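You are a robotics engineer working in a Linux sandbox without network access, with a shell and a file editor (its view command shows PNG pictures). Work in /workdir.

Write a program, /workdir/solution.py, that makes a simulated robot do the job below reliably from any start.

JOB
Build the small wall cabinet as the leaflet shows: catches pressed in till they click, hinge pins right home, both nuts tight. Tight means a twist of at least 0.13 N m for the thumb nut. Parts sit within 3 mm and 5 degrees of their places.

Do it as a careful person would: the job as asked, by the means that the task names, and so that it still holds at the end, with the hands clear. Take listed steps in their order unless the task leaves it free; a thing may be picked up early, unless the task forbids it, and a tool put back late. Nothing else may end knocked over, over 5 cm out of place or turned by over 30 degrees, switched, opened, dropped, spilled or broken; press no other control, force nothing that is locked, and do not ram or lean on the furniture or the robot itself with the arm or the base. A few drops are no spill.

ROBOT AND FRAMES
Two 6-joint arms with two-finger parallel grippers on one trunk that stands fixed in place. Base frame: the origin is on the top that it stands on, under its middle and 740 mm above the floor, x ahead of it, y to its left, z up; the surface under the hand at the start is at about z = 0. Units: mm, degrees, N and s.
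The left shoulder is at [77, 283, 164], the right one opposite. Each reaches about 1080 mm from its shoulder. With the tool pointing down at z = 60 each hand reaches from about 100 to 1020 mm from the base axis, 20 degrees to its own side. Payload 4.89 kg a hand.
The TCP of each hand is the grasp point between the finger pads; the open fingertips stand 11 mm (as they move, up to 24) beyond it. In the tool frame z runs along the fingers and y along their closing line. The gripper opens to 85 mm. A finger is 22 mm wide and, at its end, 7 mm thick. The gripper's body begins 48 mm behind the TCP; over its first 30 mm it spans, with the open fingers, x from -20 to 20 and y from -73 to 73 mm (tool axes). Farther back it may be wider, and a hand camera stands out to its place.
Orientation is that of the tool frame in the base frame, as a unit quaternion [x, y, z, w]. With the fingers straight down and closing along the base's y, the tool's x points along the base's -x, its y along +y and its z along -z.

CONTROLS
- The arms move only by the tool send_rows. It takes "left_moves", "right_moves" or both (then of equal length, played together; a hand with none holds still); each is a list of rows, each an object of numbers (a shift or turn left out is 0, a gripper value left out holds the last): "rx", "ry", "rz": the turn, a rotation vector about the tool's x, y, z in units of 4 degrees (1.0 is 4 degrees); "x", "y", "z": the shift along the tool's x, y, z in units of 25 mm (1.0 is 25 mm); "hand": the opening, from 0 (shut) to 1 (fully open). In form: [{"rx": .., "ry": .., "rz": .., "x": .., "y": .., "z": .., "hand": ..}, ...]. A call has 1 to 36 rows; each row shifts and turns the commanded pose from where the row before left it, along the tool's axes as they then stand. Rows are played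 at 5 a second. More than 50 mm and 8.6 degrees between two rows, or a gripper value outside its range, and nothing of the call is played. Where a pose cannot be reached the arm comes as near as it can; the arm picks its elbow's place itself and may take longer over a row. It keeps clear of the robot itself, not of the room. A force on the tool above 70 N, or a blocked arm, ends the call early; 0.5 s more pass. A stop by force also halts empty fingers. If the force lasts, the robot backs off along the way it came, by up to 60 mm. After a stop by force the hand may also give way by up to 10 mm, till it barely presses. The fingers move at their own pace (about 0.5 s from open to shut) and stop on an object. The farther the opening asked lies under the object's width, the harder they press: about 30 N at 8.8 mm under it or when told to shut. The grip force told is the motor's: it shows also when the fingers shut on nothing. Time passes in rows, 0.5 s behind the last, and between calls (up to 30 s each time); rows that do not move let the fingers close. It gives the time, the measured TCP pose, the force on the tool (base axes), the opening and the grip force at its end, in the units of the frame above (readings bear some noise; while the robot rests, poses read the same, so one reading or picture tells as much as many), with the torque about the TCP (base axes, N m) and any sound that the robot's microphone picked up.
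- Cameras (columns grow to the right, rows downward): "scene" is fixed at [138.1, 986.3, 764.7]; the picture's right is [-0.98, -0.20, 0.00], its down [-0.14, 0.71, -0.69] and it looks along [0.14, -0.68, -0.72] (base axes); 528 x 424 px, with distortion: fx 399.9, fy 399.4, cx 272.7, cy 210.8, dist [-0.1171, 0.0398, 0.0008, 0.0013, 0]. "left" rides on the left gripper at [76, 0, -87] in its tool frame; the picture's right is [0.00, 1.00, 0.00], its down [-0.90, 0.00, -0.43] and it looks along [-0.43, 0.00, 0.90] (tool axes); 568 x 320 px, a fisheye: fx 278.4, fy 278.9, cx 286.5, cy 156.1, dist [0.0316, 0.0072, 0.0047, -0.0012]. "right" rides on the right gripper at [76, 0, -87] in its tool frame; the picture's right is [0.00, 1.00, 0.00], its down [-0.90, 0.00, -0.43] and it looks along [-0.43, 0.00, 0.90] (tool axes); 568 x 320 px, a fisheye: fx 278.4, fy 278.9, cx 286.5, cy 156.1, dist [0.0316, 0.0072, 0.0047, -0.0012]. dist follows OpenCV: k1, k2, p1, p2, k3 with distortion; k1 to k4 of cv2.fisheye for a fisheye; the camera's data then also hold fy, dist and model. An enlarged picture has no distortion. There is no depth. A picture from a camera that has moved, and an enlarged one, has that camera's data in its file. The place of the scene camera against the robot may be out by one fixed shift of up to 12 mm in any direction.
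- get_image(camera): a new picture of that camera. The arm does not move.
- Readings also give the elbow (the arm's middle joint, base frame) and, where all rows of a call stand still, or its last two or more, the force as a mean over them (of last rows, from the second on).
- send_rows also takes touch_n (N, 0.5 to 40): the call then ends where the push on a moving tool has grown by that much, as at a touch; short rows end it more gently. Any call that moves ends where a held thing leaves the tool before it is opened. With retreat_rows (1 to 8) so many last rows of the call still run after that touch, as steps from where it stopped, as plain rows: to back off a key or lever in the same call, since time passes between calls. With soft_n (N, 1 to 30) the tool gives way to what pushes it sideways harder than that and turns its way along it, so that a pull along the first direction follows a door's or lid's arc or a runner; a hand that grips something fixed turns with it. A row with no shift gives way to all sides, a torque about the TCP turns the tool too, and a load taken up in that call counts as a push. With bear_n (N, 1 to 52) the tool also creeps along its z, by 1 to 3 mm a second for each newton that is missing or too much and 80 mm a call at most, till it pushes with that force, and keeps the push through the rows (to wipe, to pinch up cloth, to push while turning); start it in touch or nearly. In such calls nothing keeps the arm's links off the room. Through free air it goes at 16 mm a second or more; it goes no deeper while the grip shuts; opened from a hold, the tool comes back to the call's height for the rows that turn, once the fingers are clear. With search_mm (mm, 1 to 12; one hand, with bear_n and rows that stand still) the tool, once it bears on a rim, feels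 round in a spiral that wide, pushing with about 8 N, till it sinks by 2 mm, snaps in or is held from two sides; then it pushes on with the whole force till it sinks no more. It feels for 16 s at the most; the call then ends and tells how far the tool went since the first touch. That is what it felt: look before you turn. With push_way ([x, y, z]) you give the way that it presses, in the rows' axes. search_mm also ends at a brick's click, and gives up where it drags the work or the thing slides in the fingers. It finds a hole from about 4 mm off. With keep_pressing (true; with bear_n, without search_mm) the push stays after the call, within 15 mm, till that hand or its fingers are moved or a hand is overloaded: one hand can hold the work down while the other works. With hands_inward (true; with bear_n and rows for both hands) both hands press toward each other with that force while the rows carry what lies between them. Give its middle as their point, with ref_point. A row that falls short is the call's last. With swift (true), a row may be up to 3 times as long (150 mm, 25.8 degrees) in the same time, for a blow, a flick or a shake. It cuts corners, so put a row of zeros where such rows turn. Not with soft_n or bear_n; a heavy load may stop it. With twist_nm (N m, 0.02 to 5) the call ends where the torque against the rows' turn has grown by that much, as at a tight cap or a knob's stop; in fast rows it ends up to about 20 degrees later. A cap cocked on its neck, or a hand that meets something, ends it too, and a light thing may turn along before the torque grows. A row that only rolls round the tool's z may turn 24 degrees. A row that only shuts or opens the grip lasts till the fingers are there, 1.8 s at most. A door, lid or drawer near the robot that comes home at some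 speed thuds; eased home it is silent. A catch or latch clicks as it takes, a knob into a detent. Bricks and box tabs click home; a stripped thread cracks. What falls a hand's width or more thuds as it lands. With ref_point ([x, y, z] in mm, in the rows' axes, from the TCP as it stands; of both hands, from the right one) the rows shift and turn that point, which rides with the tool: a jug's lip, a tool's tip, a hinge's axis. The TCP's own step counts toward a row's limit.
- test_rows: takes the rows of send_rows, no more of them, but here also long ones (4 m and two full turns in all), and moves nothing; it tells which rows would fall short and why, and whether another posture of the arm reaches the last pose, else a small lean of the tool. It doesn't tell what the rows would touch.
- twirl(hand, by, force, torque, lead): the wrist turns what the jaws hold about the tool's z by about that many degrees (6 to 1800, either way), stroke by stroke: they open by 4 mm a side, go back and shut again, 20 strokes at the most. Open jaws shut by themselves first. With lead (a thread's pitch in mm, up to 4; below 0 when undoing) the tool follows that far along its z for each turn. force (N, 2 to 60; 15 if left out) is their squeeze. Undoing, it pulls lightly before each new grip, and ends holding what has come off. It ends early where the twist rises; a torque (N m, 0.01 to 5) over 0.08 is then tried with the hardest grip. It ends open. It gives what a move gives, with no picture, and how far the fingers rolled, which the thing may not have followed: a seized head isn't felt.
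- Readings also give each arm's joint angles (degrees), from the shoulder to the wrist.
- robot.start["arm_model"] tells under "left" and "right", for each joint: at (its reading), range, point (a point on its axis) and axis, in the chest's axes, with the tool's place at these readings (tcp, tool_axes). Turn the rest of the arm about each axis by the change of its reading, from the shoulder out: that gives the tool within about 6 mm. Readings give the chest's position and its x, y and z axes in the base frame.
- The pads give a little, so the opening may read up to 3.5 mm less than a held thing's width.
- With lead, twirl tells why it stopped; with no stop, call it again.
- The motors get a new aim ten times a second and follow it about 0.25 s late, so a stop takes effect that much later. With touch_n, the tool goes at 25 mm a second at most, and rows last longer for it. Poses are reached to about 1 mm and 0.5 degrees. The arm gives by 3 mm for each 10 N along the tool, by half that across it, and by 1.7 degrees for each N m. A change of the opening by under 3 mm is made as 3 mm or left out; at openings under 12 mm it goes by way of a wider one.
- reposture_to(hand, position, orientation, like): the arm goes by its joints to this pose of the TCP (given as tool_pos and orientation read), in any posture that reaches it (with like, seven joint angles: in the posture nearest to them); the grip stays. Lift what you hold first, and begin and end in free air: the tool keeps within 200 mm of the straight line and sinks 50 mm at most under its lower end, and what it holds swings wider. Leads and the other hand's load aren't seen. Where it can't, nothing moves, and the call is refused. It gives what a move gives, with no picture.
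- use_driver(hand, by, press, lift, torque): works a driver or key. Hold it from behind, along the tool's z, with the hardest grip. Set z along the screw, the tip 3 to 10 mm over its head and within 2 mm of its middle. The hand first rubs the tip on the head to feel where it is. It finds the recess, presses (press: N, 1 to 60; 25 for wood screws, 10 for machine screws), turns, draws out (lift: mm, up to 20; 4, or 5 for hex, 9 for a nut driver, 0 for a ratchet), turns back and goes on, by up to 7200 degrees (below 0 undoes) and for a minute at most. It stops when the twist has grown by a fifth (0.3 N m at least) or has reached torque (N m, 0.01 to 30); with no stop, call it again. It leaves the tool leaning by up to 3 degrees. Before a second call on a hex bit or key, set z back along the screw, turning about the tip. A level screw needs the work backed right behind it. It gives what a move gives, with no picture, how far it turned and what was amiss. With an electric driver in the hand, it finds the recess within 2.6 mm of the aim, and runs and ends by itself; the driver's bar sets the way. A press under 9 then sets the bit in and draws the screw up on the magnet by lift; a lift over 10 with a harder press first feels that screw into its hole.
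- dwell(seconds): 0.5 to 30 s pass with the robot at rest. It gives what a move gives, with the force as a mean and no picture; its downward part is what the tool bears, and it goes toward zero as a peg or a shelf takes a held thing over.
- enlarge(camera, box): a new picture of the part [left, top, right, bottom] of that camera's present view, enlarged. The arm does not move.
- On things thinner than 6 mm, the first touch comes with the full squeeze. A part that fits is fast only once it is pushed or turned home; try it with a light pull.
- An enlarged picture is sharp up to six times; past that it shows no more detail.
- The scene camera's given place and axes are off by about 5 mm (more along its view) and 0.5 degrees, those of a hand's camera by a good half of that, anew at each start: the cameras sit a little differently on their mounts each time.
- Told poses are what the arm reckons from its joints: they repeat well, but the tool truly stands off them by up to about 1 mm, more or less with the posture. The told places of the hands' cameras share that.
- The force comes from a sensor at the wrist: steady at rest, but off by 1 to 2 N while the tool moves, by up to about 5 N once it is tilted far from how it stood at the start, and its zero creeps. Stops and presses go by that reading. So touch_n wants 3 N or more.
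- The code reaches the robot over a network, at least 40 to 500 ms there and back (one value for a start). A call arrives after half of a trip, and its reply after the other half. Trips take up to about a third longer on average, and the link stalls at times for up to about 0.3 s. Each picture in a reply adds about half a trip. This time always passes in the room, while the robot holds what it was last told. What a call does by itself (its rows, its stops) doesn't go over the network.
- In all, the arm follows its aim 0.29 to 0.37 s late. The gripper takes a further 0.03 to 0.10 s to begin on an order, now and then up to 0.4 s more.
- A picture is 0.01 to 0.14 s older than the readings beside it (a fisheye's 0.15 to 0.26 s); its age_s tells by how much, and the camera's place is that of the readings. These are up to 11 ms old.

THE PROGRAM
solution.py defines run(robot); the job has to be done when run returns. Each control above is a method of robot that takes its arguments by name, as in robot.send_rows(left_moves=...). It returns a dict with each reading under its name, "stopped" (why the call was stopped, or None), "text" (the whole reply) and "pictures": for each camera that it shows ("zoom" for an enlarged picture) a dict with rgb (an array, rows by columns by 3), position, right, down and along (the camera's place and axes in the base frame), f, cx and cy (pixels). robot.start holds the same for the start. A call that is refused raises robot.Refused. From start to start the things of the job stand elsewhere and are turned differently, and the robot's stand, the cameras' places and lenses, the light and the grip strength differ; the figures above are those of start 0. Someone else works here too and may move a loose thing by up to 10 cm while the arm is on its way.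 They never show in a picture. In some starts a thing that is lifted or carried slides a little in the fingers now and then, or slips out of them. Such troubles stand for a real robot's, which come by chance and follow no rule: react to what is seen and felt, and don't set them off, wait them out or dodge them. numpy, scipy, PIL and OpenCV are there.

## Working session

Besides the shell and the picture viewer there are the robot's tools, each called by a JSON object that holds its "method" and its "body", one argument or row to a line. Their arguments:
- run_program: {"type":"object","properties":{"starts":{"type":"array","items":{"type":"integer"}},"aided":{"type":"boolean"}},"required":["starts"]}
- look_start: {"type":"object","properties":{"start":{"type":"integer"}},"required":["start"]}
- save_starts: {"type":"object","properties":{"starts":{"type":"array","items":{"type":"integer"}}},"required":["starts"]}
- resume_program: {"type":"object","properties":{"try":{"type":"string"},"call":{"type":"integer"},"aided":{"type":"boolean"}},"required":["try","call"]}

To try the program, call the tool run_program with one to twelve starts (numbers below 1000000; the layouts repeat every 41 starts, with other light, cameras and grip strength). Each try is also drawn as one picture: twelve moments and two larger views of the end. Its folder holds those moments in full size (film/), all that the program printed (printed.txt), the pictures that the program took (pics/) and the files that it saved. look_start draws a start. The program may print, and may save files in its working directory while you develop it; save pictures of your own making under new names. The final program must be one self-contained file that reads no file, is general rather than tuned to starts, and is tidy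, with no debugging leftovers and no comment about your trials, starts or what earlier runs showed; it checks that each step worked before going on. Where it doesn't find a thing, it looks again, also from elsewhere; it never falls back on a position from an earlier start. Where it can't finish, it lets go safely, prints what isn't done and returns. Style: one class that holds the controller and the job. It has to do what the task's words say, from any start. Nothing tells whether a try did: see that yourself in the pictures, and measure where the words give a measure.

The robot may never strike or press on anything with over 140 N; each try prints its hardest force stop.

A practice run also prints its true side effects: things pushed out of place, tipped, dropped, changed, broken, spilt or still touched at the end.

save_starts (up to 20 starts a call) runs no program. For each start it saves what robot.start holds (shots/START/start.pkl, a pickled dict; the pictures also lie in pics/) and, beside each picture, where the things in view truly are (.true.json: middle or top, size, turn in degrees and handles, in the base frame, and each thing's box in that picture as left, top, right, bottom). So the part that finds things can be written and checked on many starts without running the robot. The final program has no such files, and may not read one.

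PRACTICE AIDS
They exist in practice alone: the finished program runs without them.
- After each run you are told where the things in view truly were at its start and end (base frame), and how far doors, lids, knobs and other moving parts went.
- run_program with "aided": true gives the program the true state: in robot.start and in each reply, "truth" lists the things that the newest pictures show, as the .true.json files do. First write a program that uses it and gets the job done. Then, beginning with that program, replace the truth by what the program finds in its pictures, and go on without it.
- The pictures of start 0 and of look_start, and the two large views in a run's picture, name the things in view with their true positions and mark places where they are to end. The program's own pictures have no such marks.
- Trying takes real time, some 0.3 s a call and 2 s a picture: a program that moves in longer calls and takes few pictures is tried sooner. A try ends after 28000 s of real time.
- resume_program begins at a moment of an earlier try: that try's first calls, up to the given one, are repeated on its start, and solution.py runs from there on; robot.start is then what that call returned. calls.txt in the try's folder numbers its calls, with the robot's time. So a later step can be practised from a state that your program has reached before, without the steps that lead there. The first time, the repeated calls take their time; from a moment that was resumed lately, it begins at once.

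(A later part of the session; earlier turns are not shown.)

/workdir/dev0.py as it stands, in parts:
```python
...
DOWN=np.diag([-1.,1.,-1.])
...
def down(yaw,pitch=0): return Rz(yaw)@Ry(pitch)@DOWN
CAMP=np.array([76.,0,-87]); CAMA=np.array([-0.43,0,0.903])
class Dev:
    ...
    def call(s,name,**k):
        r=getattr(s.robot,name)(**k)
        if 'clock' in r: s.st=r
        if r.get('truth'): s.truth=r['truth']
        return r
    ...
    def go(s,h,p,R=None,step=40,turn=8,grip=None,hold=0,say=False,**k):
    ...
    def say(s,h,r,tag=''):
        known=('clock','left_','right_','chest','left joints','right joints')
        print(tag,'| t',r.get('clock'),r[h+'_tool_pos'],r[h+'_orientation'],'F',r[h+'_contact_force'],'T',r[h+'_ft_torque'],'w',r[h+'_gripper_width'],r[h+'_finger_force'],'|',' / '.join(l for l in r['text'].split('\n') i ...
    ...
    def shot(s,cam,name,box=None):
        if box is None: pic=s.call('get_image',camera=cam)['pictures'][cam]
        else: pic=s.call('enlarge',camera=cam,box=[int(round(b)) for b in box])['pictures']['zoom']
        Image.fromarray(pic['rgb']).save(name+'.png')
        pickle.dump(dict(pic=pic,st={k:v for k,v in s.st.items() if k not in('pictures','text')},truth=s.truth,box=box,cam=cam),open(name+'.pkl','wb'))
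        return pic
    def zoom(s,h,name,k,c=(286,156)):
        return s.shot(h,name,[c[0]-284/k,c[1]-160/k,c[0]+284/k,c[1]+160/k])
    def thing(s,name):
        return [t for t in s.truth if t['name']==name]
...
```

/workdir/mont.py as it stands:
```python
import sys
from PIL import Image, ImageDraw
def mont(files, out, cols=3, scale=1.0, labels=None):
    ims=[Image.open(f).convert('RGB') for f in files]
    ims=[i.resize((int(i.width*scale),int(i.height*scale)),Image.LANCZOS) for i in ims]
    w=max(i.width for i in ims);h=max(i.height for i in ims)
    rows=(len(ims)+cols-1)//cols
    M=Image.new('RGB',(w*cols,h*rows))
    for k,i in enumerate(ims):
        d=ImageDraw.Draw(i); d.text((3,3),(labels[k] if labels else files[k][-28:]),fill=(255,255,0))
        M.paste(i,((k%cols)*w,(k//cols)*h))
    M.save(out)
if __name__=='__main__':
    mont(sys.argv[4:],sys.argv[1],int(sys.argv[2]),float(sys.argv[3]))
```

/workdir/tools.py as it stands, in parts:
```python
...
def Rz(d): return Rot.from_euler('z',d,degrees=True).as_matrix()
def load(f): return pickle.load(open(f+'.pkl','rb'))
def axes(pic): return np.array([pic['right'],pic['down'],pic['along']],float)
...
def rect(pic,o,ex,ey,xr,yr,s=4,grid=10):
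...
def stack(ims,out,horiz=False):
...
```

```bash
cd /workdir; ls -d runs/*; cat runs/*_start12/printed.txt; tail -qn1 runs/*_start{9,13,20}/printed.txt | cut -c1-50
```

```text
runs/002_start1
runs/004_start9
runs/005_start9
runs/006_start9
runs/007_start9
runs/008_start9
runs/009_start12
runs/009_start13
runs/009_start20
runs/009_start9
arrive 9.1 [-0.3  0.3  0.5] [0.0, 1.0, -0.001, 0.0] [0.1, 0.2, -0.4] 85.3 0.0 None
dwell 10.4 [ 0.1 -0.1  0.4] [0.0, 1.0, 0.0, 0.0] [0.3, -0.2, 0.1] 85.3 0.0 None
dwell 11.6 [ 0.1 -0.1  0.4] [0.0, 1.0, 0.0, 0.0] [0.3, -0.3, 0.0] 85.3 0.0 None
dwell 12.9 [ 0.1 -0.1  0.4] [0.0, 1.0, 0.0, 0.0] [0.4, -0.7, 0.1] 85.3 0.0 None
zero 14.0 [ 0.1 -0.1  0.4] [0.0, 1.0, 0.0, 0.0] [0.3, -0.4, 0.1] 85.3 0.1 None
zero 15.1 [ 0.1 -0.1  0.4] [0.0, 1.0, 0.0, 0.0] [0.6, -0.4, -0.1] 85.3 0.0 None
y+0.2 16.5 [ 0.1 -0.1  0.4] [0.0, 1.0, 0.0, 0.0] [0.1, -0.4, 0.2] 85.3 0.0 None
y+0.2 17.8 [ 0.1 -0.1  0.4] [0.0, 1.0, 0.0, 0.0] [0.4, -0.4, 0.0] 85.3 0.0 None
y+0.2 19.1 [0.2 0.9 0.2] [0.0, 1.0, 0.0, 0.0] [0.2, -0.3, 0.2] 85.3 0.1 None
y+0.2 20.4 [0.2 0.8 0.2] [0.0, 1.0, 0.0, 0.0] [0.3, -0.4, 0.2] 85.3 0.0 None
y-0.2 21.8 [0.2 0.9 0.2] [0.0, 1.0, 0.0, 0.0] [0.0, -0.5, 0.5] 85.3 0.1 None
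y-0.2 23.1 [0.2 0.8 0.2] [0.0, 1.0, 0.0, 0.0] [0.3, -0.3, -0.1] 85.3 0.1 None
y-0.2 24.4 [-0.1 -0.1  0.1] [0.0, 1.0, 0.0, 0.0] [0.3, -0.7, 0.2] 85.3 0.1 None
rz.1 25.7 [-0.1 -0.1  0.1] [0.0, 1.0, 0.0, 0.0] [0.1, -0.2, 0.1] 85.3 0.1 None
rz.1 27.0 [-0.1 -0.1  0.1] [0.0, 1.0, 0.0, 0.0] [0.2, -0.5, 0.0] 85.3 0.2 None
w85 28.6 [-0.1 -0.1  0.1] [0.0, 1.0, 0.0, 0.0] [-0.1, -0.5, 0.2] 85.3 0.0 None
Traceback (most recent call last):
  File "solution.py", line 131, in run
    d.shot(R,'fing%d'%w,[286-130,230-130,286+130,230+130] if w>30 else [286-50,215-50,286+50,215+50])
    ~~~~~~^^^^^^^^^^^^^^^^^^^^^^^^^^^^^^^^^^^^^^^^^^^^^^^^^^^^^^^^^^^^^^^^^^^^^^^^^^^^^^^^^^^^^^^^^^^
  File "solution.py", line 52, in shot
    else: pic=s.call('enlarge',camera=cam,box=[int(round(b)) for b in box])['pictures']['zoom']
              ~~~~~~^^^^^^^^^^^^^^^^^^^^^^^^^^^^^^^^^^^^^^^^^^^^^^^^^^^^^^^
  File "solution.py", line 15, in call
    r=getattr(s.robot,name)(**k)
Refused: 360 is not a number from 0 to 320
Refused: row 1 steps farther than a row can; nothi
every row is in reach
go [ 98.44  62.1  129.5 ] | t 33.4 [293.8, 425.2, 
Refused: 360 is not a number from 0 to 320
Refused: 360 is not a number from 0 to 320
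Refused: 360 is not a number from 0 to 320
```

```bash
cd /workdir; cat >> dev0.py <<'E'
_pr=print
def print(*a): 
    with open('log.txt','a') as f: _pr(*a,file=f)
E
cat > exp.py <<'E'
def run(robot):
    t0=time.time()
    d=Dev(robot); L='left';R='right'
    cab=d.thing('small cabinet')[0]; c=np.array(cab['centre'])
    d.travel(L,[250,850,400],down(80))
    tgt=np.array([c[0],c[1],150.])
    d.travel(R,tgt,down(0),hold=3)
    def pr(tag):
        s=d.st; print(tag,s['clock'],np.array(s['right_tool_pos'])-tgt,s['right_orientation'],s['right_contact_force'],s['right_gripper_width'],s['right_finger_force'],s['stopped'])
    pr('arrive')
    for st in [(0,1,0),(0,1,0),(0,-1,0),(0,-1,0),(0,0,1),(0,0,1),(0,0,1),(0,0,-3),(0,5,0),(0,-5,0),(0,5,0),(0,-5,0),(0,0,5),(0,0,-5),(0,0,5),(0,0,-5)]:
        d.call('send_rows',right_moves=[dict(x=st[0]/25,y=st[1]/25,z=st[2]/25),{},{}]); tgt=tgt+DOWN@st; pr(str(st))
    for w in(85,50,20,8,0):
        d.call('send_rows',right_moves=[dict(hand=w/85),{},{}]); pr('w%d'%w)
        d.shot(R,'fing%d'%w,[286-140,140,286+140,320] if w>30 else [286-50,215-50,286+50,215+50])
    d.go(R,[c[0],c[1],45]); tgt[2]=0; pr('low')
    r=d.call('send_rows',right_moves=[dict(z=5/25)]*8,touch_n=5); d.say(R,r,'touch')
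    d.call('dwell',seconds=0.5); pr('dwell')
    for i in range(3):d.call('send_rows',right_moves=[dict(z=2/25),{}]); pr('z+2')
    for i in range(2): d.call('send_rows',right_moves=[{},{}]); pr('zero')
    d.call('dwell',seconds=1); pr('dwell')
    r=d.call('send_rows',right_moves=[{}]*8,bear_n=20); d.say(R,r,'bear')
    d.call('dwell',seconds=1); pr('dwell')
    d.call('send_rows',right_moves=[dict(z=-10/25),{}]); pr('z-10')
    d.call('dwell',seconds=1); pr('dwell')
    print('real',time.time()-t0)
E
cat dev0.py exp.py > solution.py
```

```text
(no output)
```

{"method": "run_program", "body": {
  "starts": [9],
  "aided": true
}}

```text
start 9: the program ran to its end; ended at 57 s after 43 calls; force stops 0; side effects: none; picture: runs/010_start9/film.png
truly, at the start (base frame, mm): small cabinet middle [409.0, 181.0, 46.0], turned -91.0 degrees; slotted shelf middle [410.0, -74.0, 42.0], turned 5.0 degrees; slotted shelf middle [413.0, -109.0, 42.0], turned 5.0 degrees; long divider middle [407.0, -39.0, 35.0], turned 5.0 degrees; guard rail middle [417.0, -144.0, 22.0], turned -85.0 degrees; guard rail middle [420.0, -179.0, 22.0], turned -85.0 degrees; guard rail middle [423.0, -214.0, 22.0], turned -85.0 degrees; small cabinet door middle [435.0, 562.0, 51.0], turned -170.0 degrees; hinge pin middle [206.0, 365.0, 24.0], turned 15.0 degrees; spacer middle [130.0, 142.0, 10.0], turned -134.0 degrees; hinge pin middle [204.0, 44.0, 24.0], turned 164.0 degrees; spacer middle [256.0, 39.0, 10.0], turned 155.0 degrees; pull bar middle [314.0, -342.0, 4.0], turned 19.0 degrees; magnet catch middle [205.0, 222.0, 12.0], turned -90.0 degrees; thumb nut middle [131.0, 247.0, 9.0], turned -122.0 degrees; magnet catch middle [103.0, 70.0, 7.0],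 turned -138.0 degrees
truly, at the end (base frame, mm): small cabinet middle [409.0, 181.0, 46.0], turned -91.0 degrees; slotted shelf middle [410.0, -74.0, 42.0], turned 5.0 degrees; slotted shelf middle [413.0, -109.0, 42.0], turned 5.0 degrees; long divider middle [407.0, -39.0, 35.0], turned 5.0 degrees; guard rail middle [417.0, -144.0, 22.0], turned -85.0 degrees; guard rail middle [420.0, -179.0, 22.0], turned -85.0 degrees; guard rail middle [423.0, -214.0, 22.0], turned -85.0 degrees; small cabinet door middle [435.0, 562.0, 51.0], turned -170.0 degrees; hinge pin middle [206.0, 365.0, 24.0], turned 15.0 degrees; hinge pin middle [204.0, 44.0, 24.0], turned 164.0 degrees; spacer middle [256.0, 39.0, 10.0], turned 155.0 degrees; pull bar middle [314.0, -342.0, 4.0], turned 19.0 degrees; thumb nut middle [131.0, 247.0, 9.0], turned -122.0 degrees; magnet catch middle [103.0, 70.0, 7.0], turned -138.0 degrees; thumb nut middle [87.0, 152.0, 9.0], turned -21.0 degrees; fittings strip middle [205.0, 204.0, 12.0], turned -90.0 degrees
```

```bash
cd /workdir; D=$(ls -d runs/* | tail -1); cat $D/log.txt; python3 mont.py view/a.png 3 0.8 $D/fing*.png
```

```text
arrive 9.6 [-0.8  0.4  0.2] [0.001, 1.0, 0.0, -0.001] [-0.4, -0.3, 1.5] 85.2 0.0 None
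(0, 1, 0) 10.9 [-1.5  0.1  0.1] [0.001, 1.0, 0.0, -0.001] [0.1, -1.4, 2.1] 85.2 0.0 None
(0, 1, 0) 12.2 [-0.4 -0.2  0.1] [0.001, 1.0, 0.0, -0.001] [0.0, -0.8, 1.3] 85.2 0.0 None
(0, -1, 0) 13.5 [-0.1 -0.1  0.3] [0.001, 1.0, 0.0, 0.0] [-0.1, -0.3, 0.4] 85.2 0.0 None
(0, -1, 0) 14.8 [-1.2 -0.2  0.2] [0.001, 1.0, 0.0, 0.0] [0.1, 0.2, 0.9] 85.2 0.1 None
(0, 0, 1) 16.1 [-1.1 -0.2  0. ] [0.001, 1.0, 0.0, -0.001] [-0.1, -0.2, 1.0] 85.2 0.0 None
(0, 0, 1) 17.4 [-1.3 -0.1  0. ] [0.001, 1.0, 0.0, -0.001] [-0.5, -0.4, 1.1] 85.2 0.0 None
(0, 0, 1) 18.8 [-1.3 -0.1  1. ] [0.001, 1.0, 0.0, -0.001] [-0.2, -0.5, 1.0] 85.2 0.2 None
(0, 0, -3) 20.1 [-1.3 -0.2  0.2] [0.001, 1.0, 0.0, 0.0] [0.1, -0.3, 0.5] 85.2 0.0 None
(0, 5, 0) 21.4 [-0.9  0.2  0.2] [0.001, 1.0, 0.0, -0.001] [-0.6, -1.2, 0.8] 85.2 0.1 None
(0, -5, 0) 22.7 [-1.1 -0.1 -0.1] [0.001, 1.0, 0.0, 0.0] [-0.5, -0.9, 1.2] 85.2 0.0 None
(0, 5, 0) 24.0 [-0.8 -0.4  0.3] [0.001, 1.0, 0.0, -0.001] [-0.7, -0.4, 1.1] 85.2 0.0 None
(0, -5, 0) 25.3 [-1.1 -0.4  0. ] [0.001, 1.0, 0.0, 0.0] [0.0, -0.6, 0.7] 85.2 0.1 None
(0, 0, 5) 26.6 [-1.3 -0.3  0.7] [0.001, 1.0, 0.0, -0.001] [-0.3, -0.7, 1.4] 85.2 0.0 None
(0, 0, -5) 28.0 [-1.1 -0.3  0.5] [0.001, 1.0, 0.0, 0.0] [-0.3, -0.1, 0.5] 85.2 0.0 None
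(0, 0, 5) 29.3 [-1.1 -0.3  0.4] [0.001, 1.0, 0.0, -0.001] [-0.4, -0.2, 0.7] 85.2 0.1 None
(0, 0, -5) 30.6 [-1.2 -0.3  0.4] [0.001, 1.0, 0.0, 0.0] [-0.9, 0.0, 1.3] 85.2 0.1 None
w85 31.9 [-1.2 -0.3  0.3] [0.001, 1.0, 0.0, -0.001] [-0.8, -0.2, 1.2] 85.2 0.0 None
w50 33.7 [-1.3 -0.3  0.3] [0.001, 1.0, 0.0, -0.001] [-1.0, 0.0, 1.3] 50.1 0.1 None
w20 35.6 [-1.3 -0.3  0.2] [0.001, 1.0, 0.0, -0.001] [-0.7, -0.1, 1.2] 20.0 0.0 None
w8 37.4 [-1.3 -0.3  0.2] [0.001, 1.0, 0.0, -0.001] [-0.9, -0.3, 1.1] 8.5 0.0 None
w0 39.0 [-1.3 -0.3  0.1] [0.001, 1.0, 0.0, -0.001] [-0.6, -0.2, 0.9] 0.0 29.5 None
low 40.7 [ 0.4  0.6 45.8] [0.001, 1.0, 0.0, -0.001] [-0.6, -0.4, 0.9] 0.0 29.8 None
touch | t 42.3 [409.8, 181.2, 29.8] [0.001, 1.0, 0.0, 0.0] F [-0.3, -0.8, 3.0] T [0.09, -0.04, 0.01] w 0.0 31.1 | stopped in row 5 (right hand): the force on the tool changed by as much as was asked; the commanded pose now lies on the row's line, as far along as the tool got
dwell 43.4 [ 0.8  0.2 29.8] [0.001, 1.0, 0.0, 0.0] [-0.2, -0.5, 2.1] 0.0 31.7 None
z+2 44.5 [ 0.8  0.2 29.8] [0.001, 1.0, 0.0, 0.0] [-1.1, -2.2, 6.7] 0.0 31.9 None
z+2 45.6 [ 0.8  0.2 29.8] [0.001, 1.0, 0.0, 0.0] [-2.2, -3.1, 10.7] 0.0 31.8 None
z+2 46.7 [ 0.8  0.2 29.8] [0.001, 1.0, 0.0, 0.0] [-3.2, -4.0, 15.3] 0.0 32.1 None
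zero 47.8 [ 0.8  0.2 29.8] [0.001, 1.0, 0.0, 0.0] [-2.8, -4.6, 15.3] 0.0 32.1 None
zero 48.9 [ 0.8  0.2 29.8] [0.001, 1.0, 0.0, 0.0] [-3.2, -4.3, 15.2] 0.0 32.2 None
dwell 50.5 [ 0.8  0.2 29.8] [0.001, 1.0, 0.0, 0.0] [-2.9, -4.2, 15.2] 0.0 31.8 None
bear | t 52.8 [409.8, 181.2, 29.7] [0.001, 1.0, 0.0, 0.0] F [-4.0, -5.7, 19.7] T [0.0, 0.06, 0.0] w 0.0 31.3 | 
dwell 54.4 [ 0.8  0.2 29.7] [0.001, 1.0, 0.0, 0.0] [-4.1, -5.5, 20.0] 0.0 31.8 None
z-10 55.5 [ 0.7  0.3 31.6] [0.001, 1.0, 0.0, -0.001] [-0.3, -0.3, 1.1] 0.0 30.1 None
dwell 57.1 [ 0.7  0.3 31.6] [0.001, 1.0, 0.0, -0.001] [0.2, 0.1, 0.8] 0.0 30.4 None
real 80.04440379142761
```

View /workdir/view/a.png

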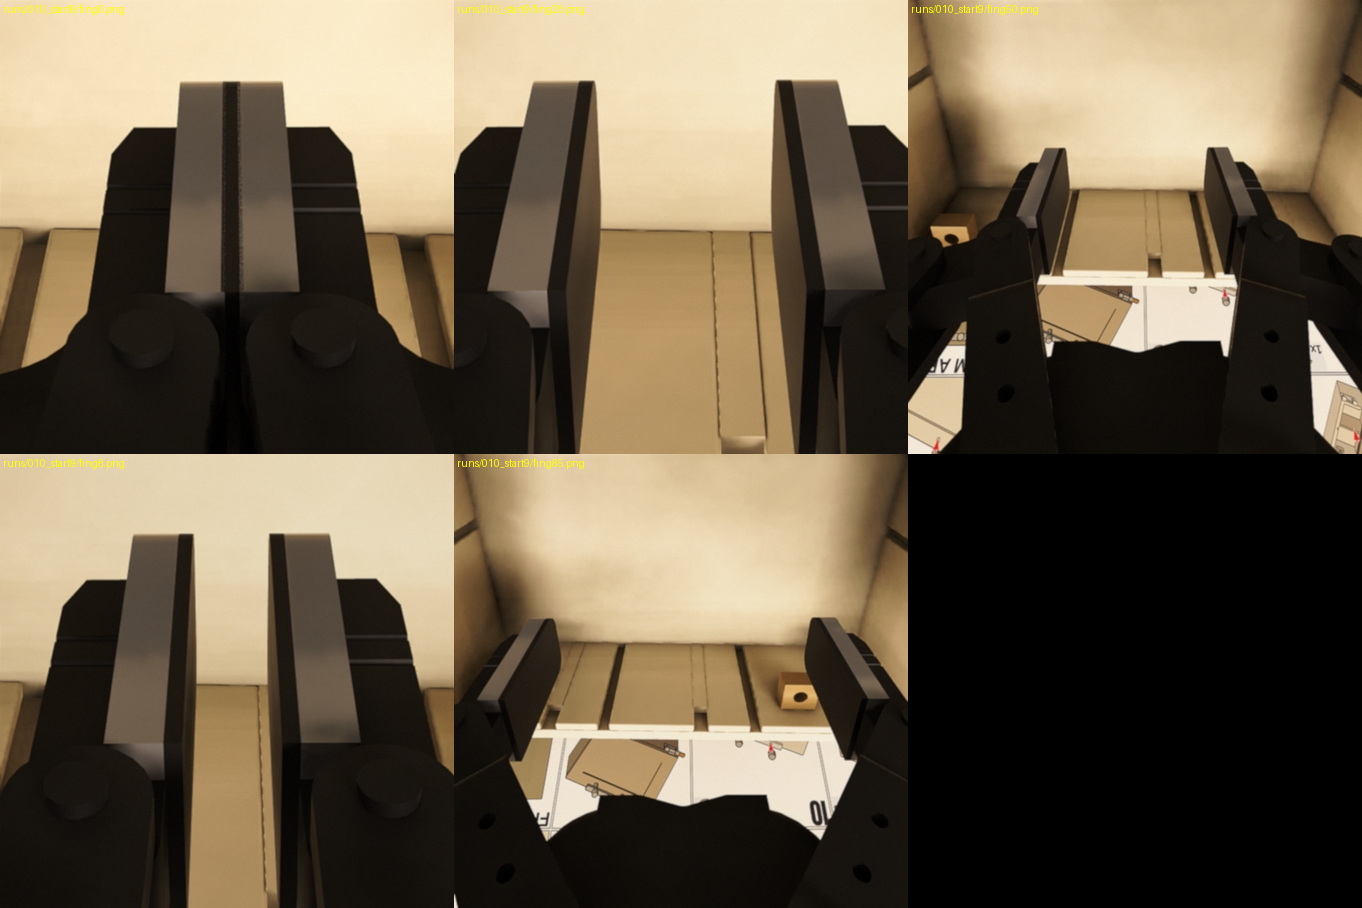

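```bash
cd /workdir
cat > exp.py <<'E'
def run(robot):
    d=Dev(robot); L='left';R='right'
    def v(h,name,t,dist,yaw,pitch,k):
        Rr=down(yaw,pitch); p=np.array(t,float)-Rr@(CAMP+CAMA*dist)
        if d.travel(h,p,Rr,hold=4): d.zoom(h,name,k)
        else: print('no',name)
    C=np.array([409,181,0])+Rz(-91)@[0,7,0]; c=lambda *p: C+Rz(-91)@p
    D=np.array([435,562,0])+Rz(-170)@[0,7,0]; dd=lambda *p: D+Rz(-170)@p
    v(L,'d_top',dd(0,0,42),380,10,25.5,2)
    v(L,'d_top2',dd(0,0,42),380,-170,25.5,2)
    v(L,'d_kn',dd(-115,-112,42),200,10,25.5,4)
    v(L,'d_kn2',dd(-125,-112,36),260,-170,-35,5)
    v(L,'d_st',dd(0,90,50),260,100,-15,3.2)
    v(L,'d_st2',dd(0,90,50),260,-80,-15,3.2)
    d.travel(L,[250,850,400],down(80))
    d.travel(R,[400,0,300],down(0))
    v(R,'c_top',c(0,0,80),330,0,25.5,1.8)
    v(R,'c_top2',c(0,0,80),330,90,25.5,1.8)
    v(R,'c_top3',c(0,0,80),330,179,25.5,1.8)
    v(R,'c_b1',c(85,90,80),180,0,25.5,3.5)
    v(R,'c_b2',c(-70,90,80),180,0,25.5,3.5)
    v(R,'c_b3',c(0,90,80),180,0,25.5,3.5)
    v(R,'c_k1',c(110,-100,80),180,0,25.5,4)
    v(R,'c_k2',c(150,-116,84),220,90,-45,6)
    v(R,'c_far',c(70,98,60),240,0,-20,3)
    v(R,'c_end',c(140,0,80),180,90,25.5,6)
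    d.travel(R,[400,-50,300],down(0))
    v(R,'s_top',[410,-90,78],300,5,25.5,2)
    v(R,'s_slot',[413,-109,60],240,95,-25,5)
    v(R,'s_side',[413,-109,42],330,95,-35,2.5)
    v(R,'s_div',[407,-39,35],330,-85,-10,2)
E
cat dev0.py exp.py > solution.py
```

```text
(no output)
```

{"method": "run_program", "body": {
  "starts": [9],
  "aided": true
}}

```text
start 9: the program ran to its end; ended at 109 s after 62 calls; force stops 0; side effects: none; picture: runs/011_start9/film.png
truly, at the start (base frame, mm): small cabinet middle [409.0, 181.0, 46.0], turned -91.0 degrees; slotted shelf middle [410.0, -74.0, 42.0], turned 5.0 degrees; slotted shelf middle [413.0, -109.0, 42.0], turned 5.0 degrees; long divider middle [407.0, -39.0, 35.0], turned 5.0 degrees; guard rail middle [417.0, -144.0, 22.0], turned -85.0 degrees; guard rail middle [420.0, -179.0, 22.0], turned -85.0 degrees; guard rail middle [423.0, -214.0, 22.0], turned -85.0 degrees; small cabinet door middle [435.0, 562.0, 51.0], turned -170.0 degrees; hinge pin middle [206.0, 365.0, 24.0], turned 15.0 degrees; spacer middle [130.0, 142.0, 10.0], turned -134.0 degrees; hinge pin middle [204.0, 44.0, 24.0], turned 164.0 degrees; spacer middle [256.0, 39.0, 10.0], turned 155.0 degrees; pull bar middle [314.0, -342.0, 4.0], turned 19.0 degrees; magnet catch middle [205.0, 222.0, 12.0], turned -90.0 degrees; thumb nut middle [131.0, 247.0, 9.0], turned -122.0 degrees; magnet catch middle [103.0, 70.0, 7.0], turned -138.0 degrees
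truly, at the end (base frame, mm): small cabinet middle [409.0, 181.0, 46.0], turned -91.0 degrees; slotted shelf middle [410.0, -74.0, 42.0], turned 5.0 degrees; slotted shelf middle [413.0, -109.0, 42.0], turned 5.0 degrees; long divider middle [407.0, -39.0, 35.0], turned 5.0 degrees; guard rail middle [417.0, -144.0, 22.0], turned -85.0 degrees; guard rail middle [420.0, -179.0, 22.0], turned -85.0 degrees; guard rail middle [423.0, -214.0, 22.0], turned -85.0 degrees; small cabinet door middle [435.0, 562.0, 51.0], turned -170.0 degrees; hinge pin middle [206.0, 365.0, 24.0], turned 15.0 degrees; spacer middle [130.0, 142.0, 10.0], turned -134.0 degrees; hinge pin middle [204.0, 44.0, 24.0], turned 164.0 degrees; spacer middle [256.0, 39.0, 10.0], turned 155.0 degrees; pull bar middle [314.0, -342.0, 4.0], turned 19.0 degrees; magnet catch middle [205.0, 222.0, 12.0], turned -90.0 degrees; thumb nut middle [131.0, 247.0, 9.0], turned -122.0 degrees; magnet catch middle [103.0, 70.0, 7.0], turned -138.0 degrees
```

```bash
cd /workdir; D=$(ls -d runs/* | tail -1); cat $D/log.txt; ls $D/*.pkl | xargs -n1 basename | tr '\n' ' '; cat > t.py <<'E'
from tools import *
R=Rz(-91); o=np.array([409,181,80])+R@[0,7,0]
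P=lambda n: load('runs/011_start9/'+n)['pic']
a=[rect(P('c_b1'),o,R[:,0],R[:,1],(35,152),(72,114),7,5),rect(P('c_b2'),o,R[:,0],R[:,1],(-125,-8),(72,114),7,5)]
b=[rect(P('c_b3'),o,R[:,0],R[:,1],(-58,59),(72,114),7,5),rect(P('c_k1'),o,R[:,0],R[:,1],(50,167),(-130,-88),7,5)]
c=[rect(P('c_k2'),o+R@[150,0,-80],R[:,1],[0,0,1],(-130,-90),(60,98),10,5),rect(P('c_far'),o+R@[0,98,-80],R[:,0],[0,0,1],(30,140),(30,84),7,5),rect(P('c_end'),o,R[:,0],R[:,1],(120,160),(-19,19),10,5)]
stack(a,'view/1.png',1);stack(b,'view/2.png',1);stack(c,'view/3.png',1)
stack([Image.open(f'view/{i}.png') for i in(1,2,3)],'view/a.png')
E
python3 t.py
```

```text
STOP stopped in row 18 (left hand): the arm was blocked (hand on something outside); the commanded pose is now the measured one
no d_kn2
NO PATH right [538.46 249.3  148.78]
no c_b2
c_b1.pkl c_b3.pkl c_end.pkl c_far.pkl c_k1.pkl c_k2.pkl c_top.pkl c_top2.pkl c_top3.pkl d_kn.pkl d_st.pkl d_st2.pkl d_top.pkl d_top2.pkl s_div.pkl s_side.pkl s_slot.pkl s_top.pkl Traceback (most recent call last):
  File "/workdir/t.py", line 4, in <module>
    a=[rect(P('c_b1'),o,R[:,0],R[:,1],(35,152),(72,114),7,5),rect(P('c_b2'),o,R[:,0],R[:,1],(-125,-8),(72,114),7,5)]
                                                                  ~^^^^^^^^
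  File "/workdir/t.py", line 3, in <lambda>
    P=lambda n: load('runs/011_start9/'+n)['pic']
                ~~~~^^^^^^^^^^^^^^^^^^^^^^
  File "/workdir/tools.py", line 6, in load
    def load(f): return pickle.load(open(f+'.pkl','rb'))
                                    ~~~~^^^^^^^^^^^^^^^
FileNotFoundError: [Errno 2] No such file or directory: 'runs/011_start9/c_b2.pkl'
```

View /workdir/view/a.png

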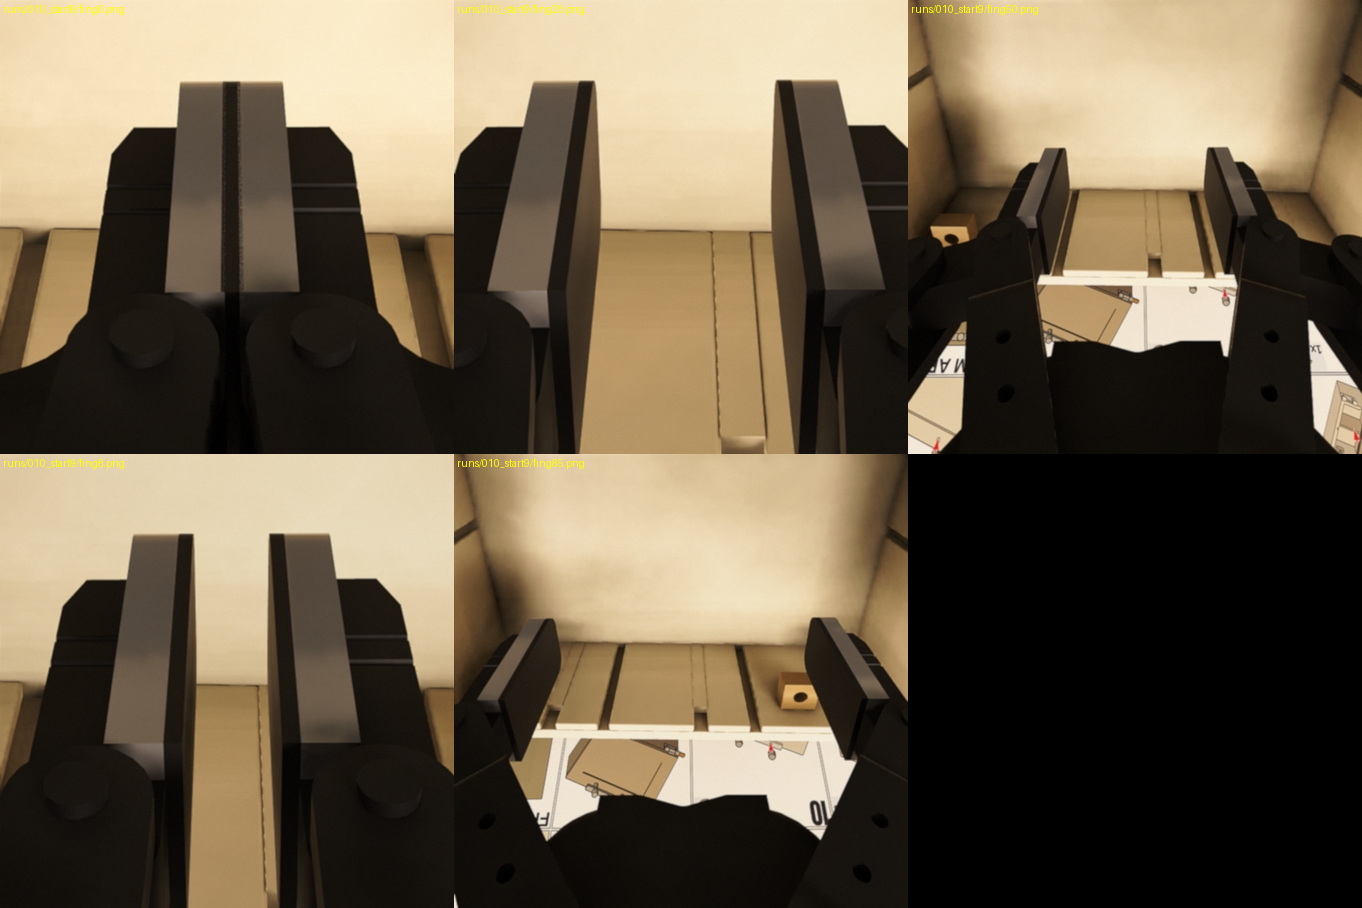

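```bash
cd /workdir; sed -i "s/rect(P('c_b2'),o,R\[:,0\],R\[:,1\],(-125,-8),(72,114),7,5)/rect(P('c_top3'),o,R[:,0],R[:,1],(-125,-8),(72,114),7,5)/" t.py; python3 t.py
```

```text
(no output)
```

View /workdir/view/a.png

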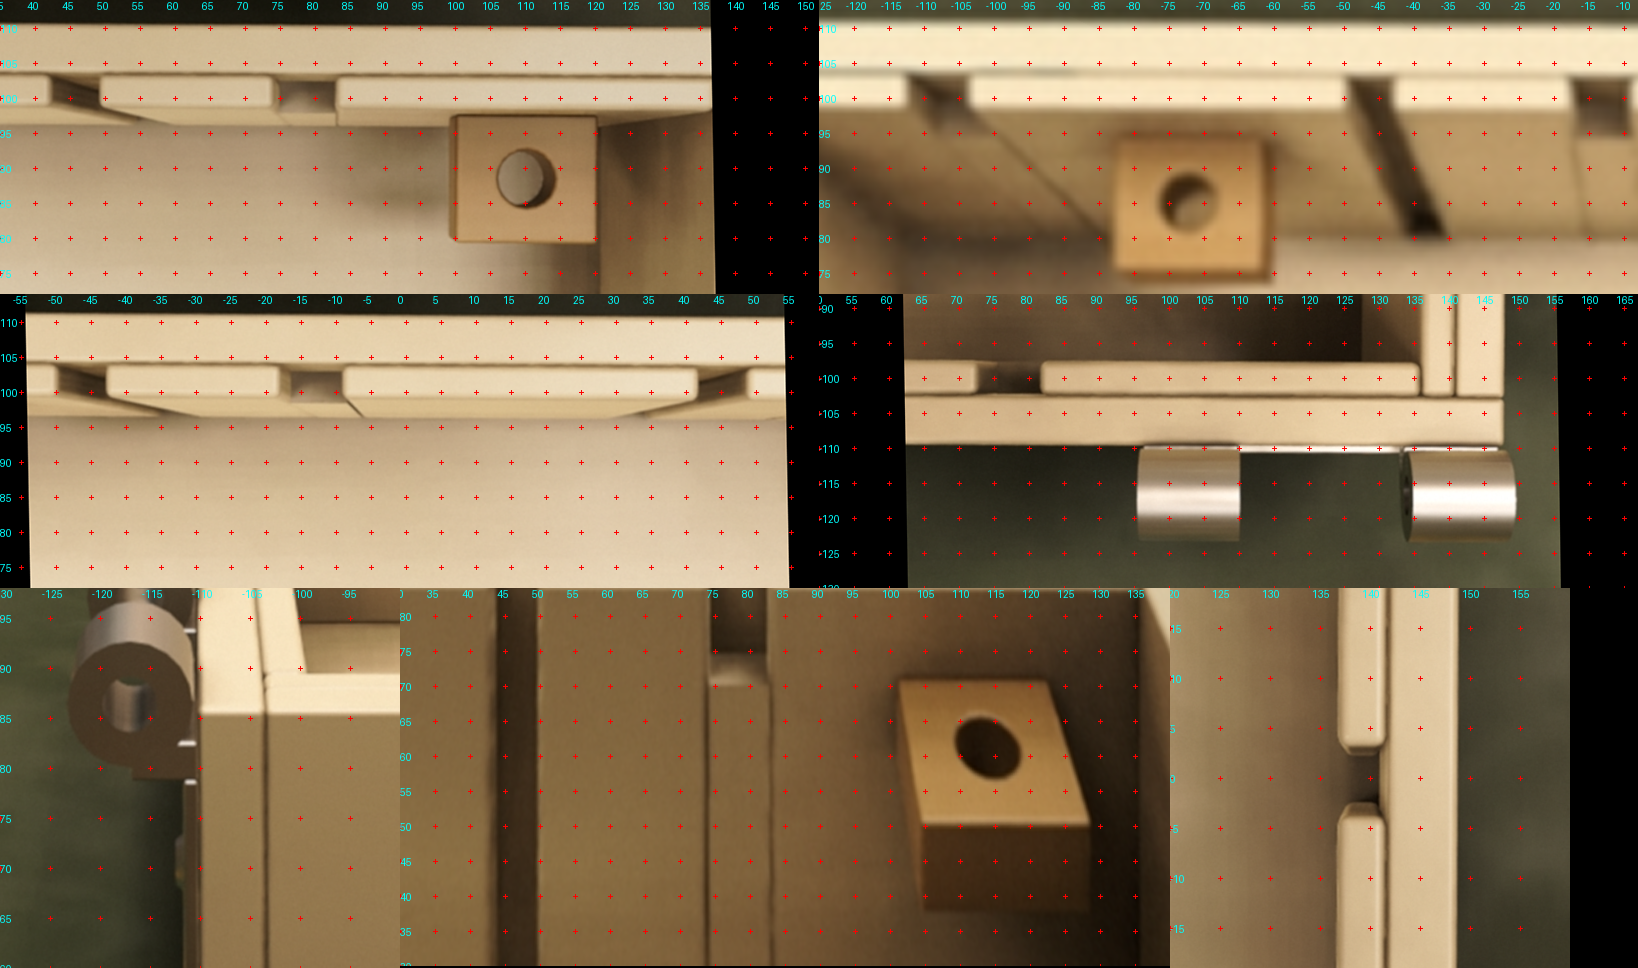

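```bash
cd /workdir; cat > t.py <<'E'
from tools import *
import glob
for s in range(0,30,3):
    st=pickle.load(open(f'shots/{s}/start.pkl','rb'))
    for h in('left','right'):
        p=st['pictures'][h];R=np.array(st['arm_model'][h]['tool_axes']).T
        print(s,h[0],R.T@(p['position']-st[h+'_tool_pos']),(axes(p)@R)[2].round(4).tolist(),p['f'],p['fy'],p['cx'],p['cy'],p['dist'].tolist(),p['rgb'].shape,st['pictures']['scene']['rgb'].shape if h=='left' else '')
for f in sorted(glob.glob('runs/011_start9/*.pkl'))[::3]:
    d=load(f[:-4]);st=d['st'];h=d['cam'];R=Rot.from_quat(st[h+'_orientation']).as_matrix(); print(h,R.T@(d['pic']['position']-st[h+'_tool_pos']),(axes(d['pic'])@R)[2].round(4).tolist(),d['box'],d['pic']['f'],d['pic']['cx'],d['pic']['cy'])
R=Rz(-170); o=np.array([435,562,42])+R@[0,7,0]
P=lambda n: load('runs/011_start9/'+n)['pic']
a=[rect(P('d_top'),o,R[:,0],R[:,1],(-160,160),(-130,120),2.6,10),rect(P('d_kn'),o,R[:,0],R[:,1],(-155,-65),(-135,-65),8,5)]
R=Rz(5); o=np.array([413,-109,0]);o2=np.array([407,-39,0])
b=[rect(P('s_side'),o-R[:,1]*3,R[:,0],[0,0,1],(-108,108),(0,85),3.6,10),rect(P('s_div'),o2+R[:,1]*3,R[:,0],[0,0,1],(-148,148),(0,85),2.6,10)]
c=[rect(P('s_slot'),o-R[:,1]*3,R[:,0],[0,0,1],(-20,20),(35,85),8,5),rect(P('s_top'),np.array([410,-74,78]),R[:,0],R[:,1],(-110,110),(-45,25),5.5,10)]
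stack(a,'view/1.png',1);stack(b,'view/2.png',1);stack(c,'view/3.png',1)
stack([Image.open(f'view/{i}.png') for i in(1,2,3)],'view/a.png')
E
python3 t.py
```

```text
0 l [ 76.34  -0.5  -87.84] [-0.4305, 0.0019, 0.9027] 278.4 278.9 286.5 156.1 [0.0316, 0.0072, 0.0047, -0.0012] (320, 568, 3) (424, 528, 3)
0 r [ 76.07   1.14 -86.34] [-0.4303, 0.0022, 0.9027] 278.4 278.9 286.5 156.1 [0.0316, 0.0072, 0.0047, -0.0012] (320, 568, 3) 
3 l [ 76.76   0.07 -87.74] [-0.4312, -0.0003, 0.9022] 278.4 278.9 286.5 156.1 [0.0316, 0.0072, 0.0047, -0.0012] (320, 568, 3) (424, 528, 3)
3 r [ 75.15  -0.72 -86.54] [-0.4312, -0.0003, 0.9023] 278.4 278.9 286.5 156.1 [0.0316, 0.0072, 0.0047, -0.0012] (320, 568, 3) 
6 l [ 76.5    0.46 -87.48] [-0.4305, 0.0004, 0.9026] 278.4 278.9 286.5 156.1 [0.0316, 0.0072, 0.0047, -0.0012] (320, 568, 3) (424, 528, 3)
6 r [ 76.1   -0.48 -86.7 ] [-0.4304, 0.0003, 0.9026] 278.4 278.9 286.5 156.1 [0.0316, 0.0072, 0.0047, -0.0012] (320, 568, 3) 
9 l [ 76.46  -0.67 -87.73] [-0.4315, -0.0005, 0.9021] 278.4 278.9 286.5 156.1 [0.0316, 0.0072, 0.0047, -0.0012] (320, 568, 3) (424, 528, 3)
9 r [ 75.36   0.56 -86.75] [-0.4316, -0.0003, 0.9021] 278.4 278.9 286.5 156.1 [0.0316, 0.0072, 0.0047, -0.0012] (320, 568, 3) 
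12 l [ 76.79  -0.3  -87.61] [-0.431, -0.0008, 0.9023] 278.4 278.9 286.5 156.1 [0.0316, 0.0072, 0.0047, -0.0012] (320, 568, 3) (424, 528, 3)
12 r [ 75.26   0.3  -86.25] [-0.4307, -0.0003, 0.9025] 278.4 278.9 286.5 156.1 [0.0316, 0.0072, 0.0047, -0.0012] (320, 568, 3) 
15 l [ 76.81   0.36 -87.78] [-0.4296, 0.0005, 0.903] 278.4 278.9 286.5 156.1 [0.0316, 0.0072, 0.0047, -0.0012] (320, 568, 3) (424, 528, 3)
15 r [ 76.66  -1.08 -86.44] [-0.4293, 0.0006, 0.9032] 278.4 278.9 286.5 156.1 [0.0316, 0.0072, 0.0047, -0.0012] (320, 568, 3) 
18 l [ 76.29   0.62 -87.81] [-0.4301, 0.0009, 0.9027] 278.4 278.9 286.5 156.1 [0.0316, 0.0072, 0.0047, -0.0012] (320, 568, 3) (424, 528, 3)
18 r [ 76.76  -1.   -86.53] [-0.4303, 0.001, 0.9026] 278.4 278.9 286.5 156.1 [0.0316, 0.0072, 0.0047, -0.0012] (320, 568, 3) 
21 l [ 76.71  -0.32 -87.79] [-0.4296, 0.0016, 0.903] 278.4 278.9 286.5 156.1 [0.0316, 0.0072, 0.0047, -0.0012] (320, 568, 3) (424, 528, 3)
21 r [ 75.2   -0.09 -86.5 ] [-0.4294, 0.0015, 0.9031] 278.4 278.9 286.5 156.1 [0.0316, 0.0072, 0.0047, -0.0012] (320, 568, 3) 
24 l [ 76.73   0.06 -87.68] [-0.4308, -0.0002, 0.9024] 278.4 278.9 286.5 156.1 [0.0316, 0.0072, 0.0047, -0.0012] (320, 568, 3) (424, 528, 3)
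24 r [ 75.63  -0.47 -86.66] [-0.4308, -0.0006, 0.9024] 278.4 278.9 286.5 156.1 [0.0316, 0.0072, 0.0047, -0.0012] (320, 568, 3) 
27 l [ 75.96  -0.19 -87.64] [-0.4292, 0.0009, 0.9032] 278.4 278.9 286.5 156.1 [0.0316, 0.0072, 0.0047, -0.0012] (320, 568, 3) (424, 528, 3)
27 r [ 76.99   1.02 -86.41] [-0.4296, 0.0005, 0.9029] 278.4 278.9 286.5 156.1 [0.0316, 0.0072, 0.0047, -0.0012] (320, 568, 3) 
right [ 75.64   0.71 -86.59] [-0.4325, 0.0, 0.9016] [204.85714285714286, 110.28571428571428, 367.1428571428571, 201.71428571428572] 943.0 285.7 284.2
right [ 75.58   0.74 -86.11] [-0.4301, -0.0011, 0.9028] [191.33333333333331, 102.66666666666666, 380.6666666666667, 209.33333333333334] 793.4 285.4 284.0
right [ 75.78   1.   -86.92] [-0.4317, -0.0007, 0.902] [128.22222222222223, 67.11111111111111, 443.77777777777777, 244.88888888888889] 435.8 284.9 284.0
left [ 76.75  -0.47 -87.36] [-0.4309, -0.0005, 0.9024] [215.0, 116.0, 357.0, 196.0] 1085.0 285.8 284.3
left [ 76.65  -0.16 -87.56] [-0.4303, -0.0009, 0.9027] [144.0, 76.0, 428.0, 236.0] 498.9 285.1 284.0
right [ 76.16  -1.09 -86.11] [-0.4301, -0.0011, 0.9028] [172.4, 92.0, 399.6, 220.0] 647.2 285.2 284.1
```

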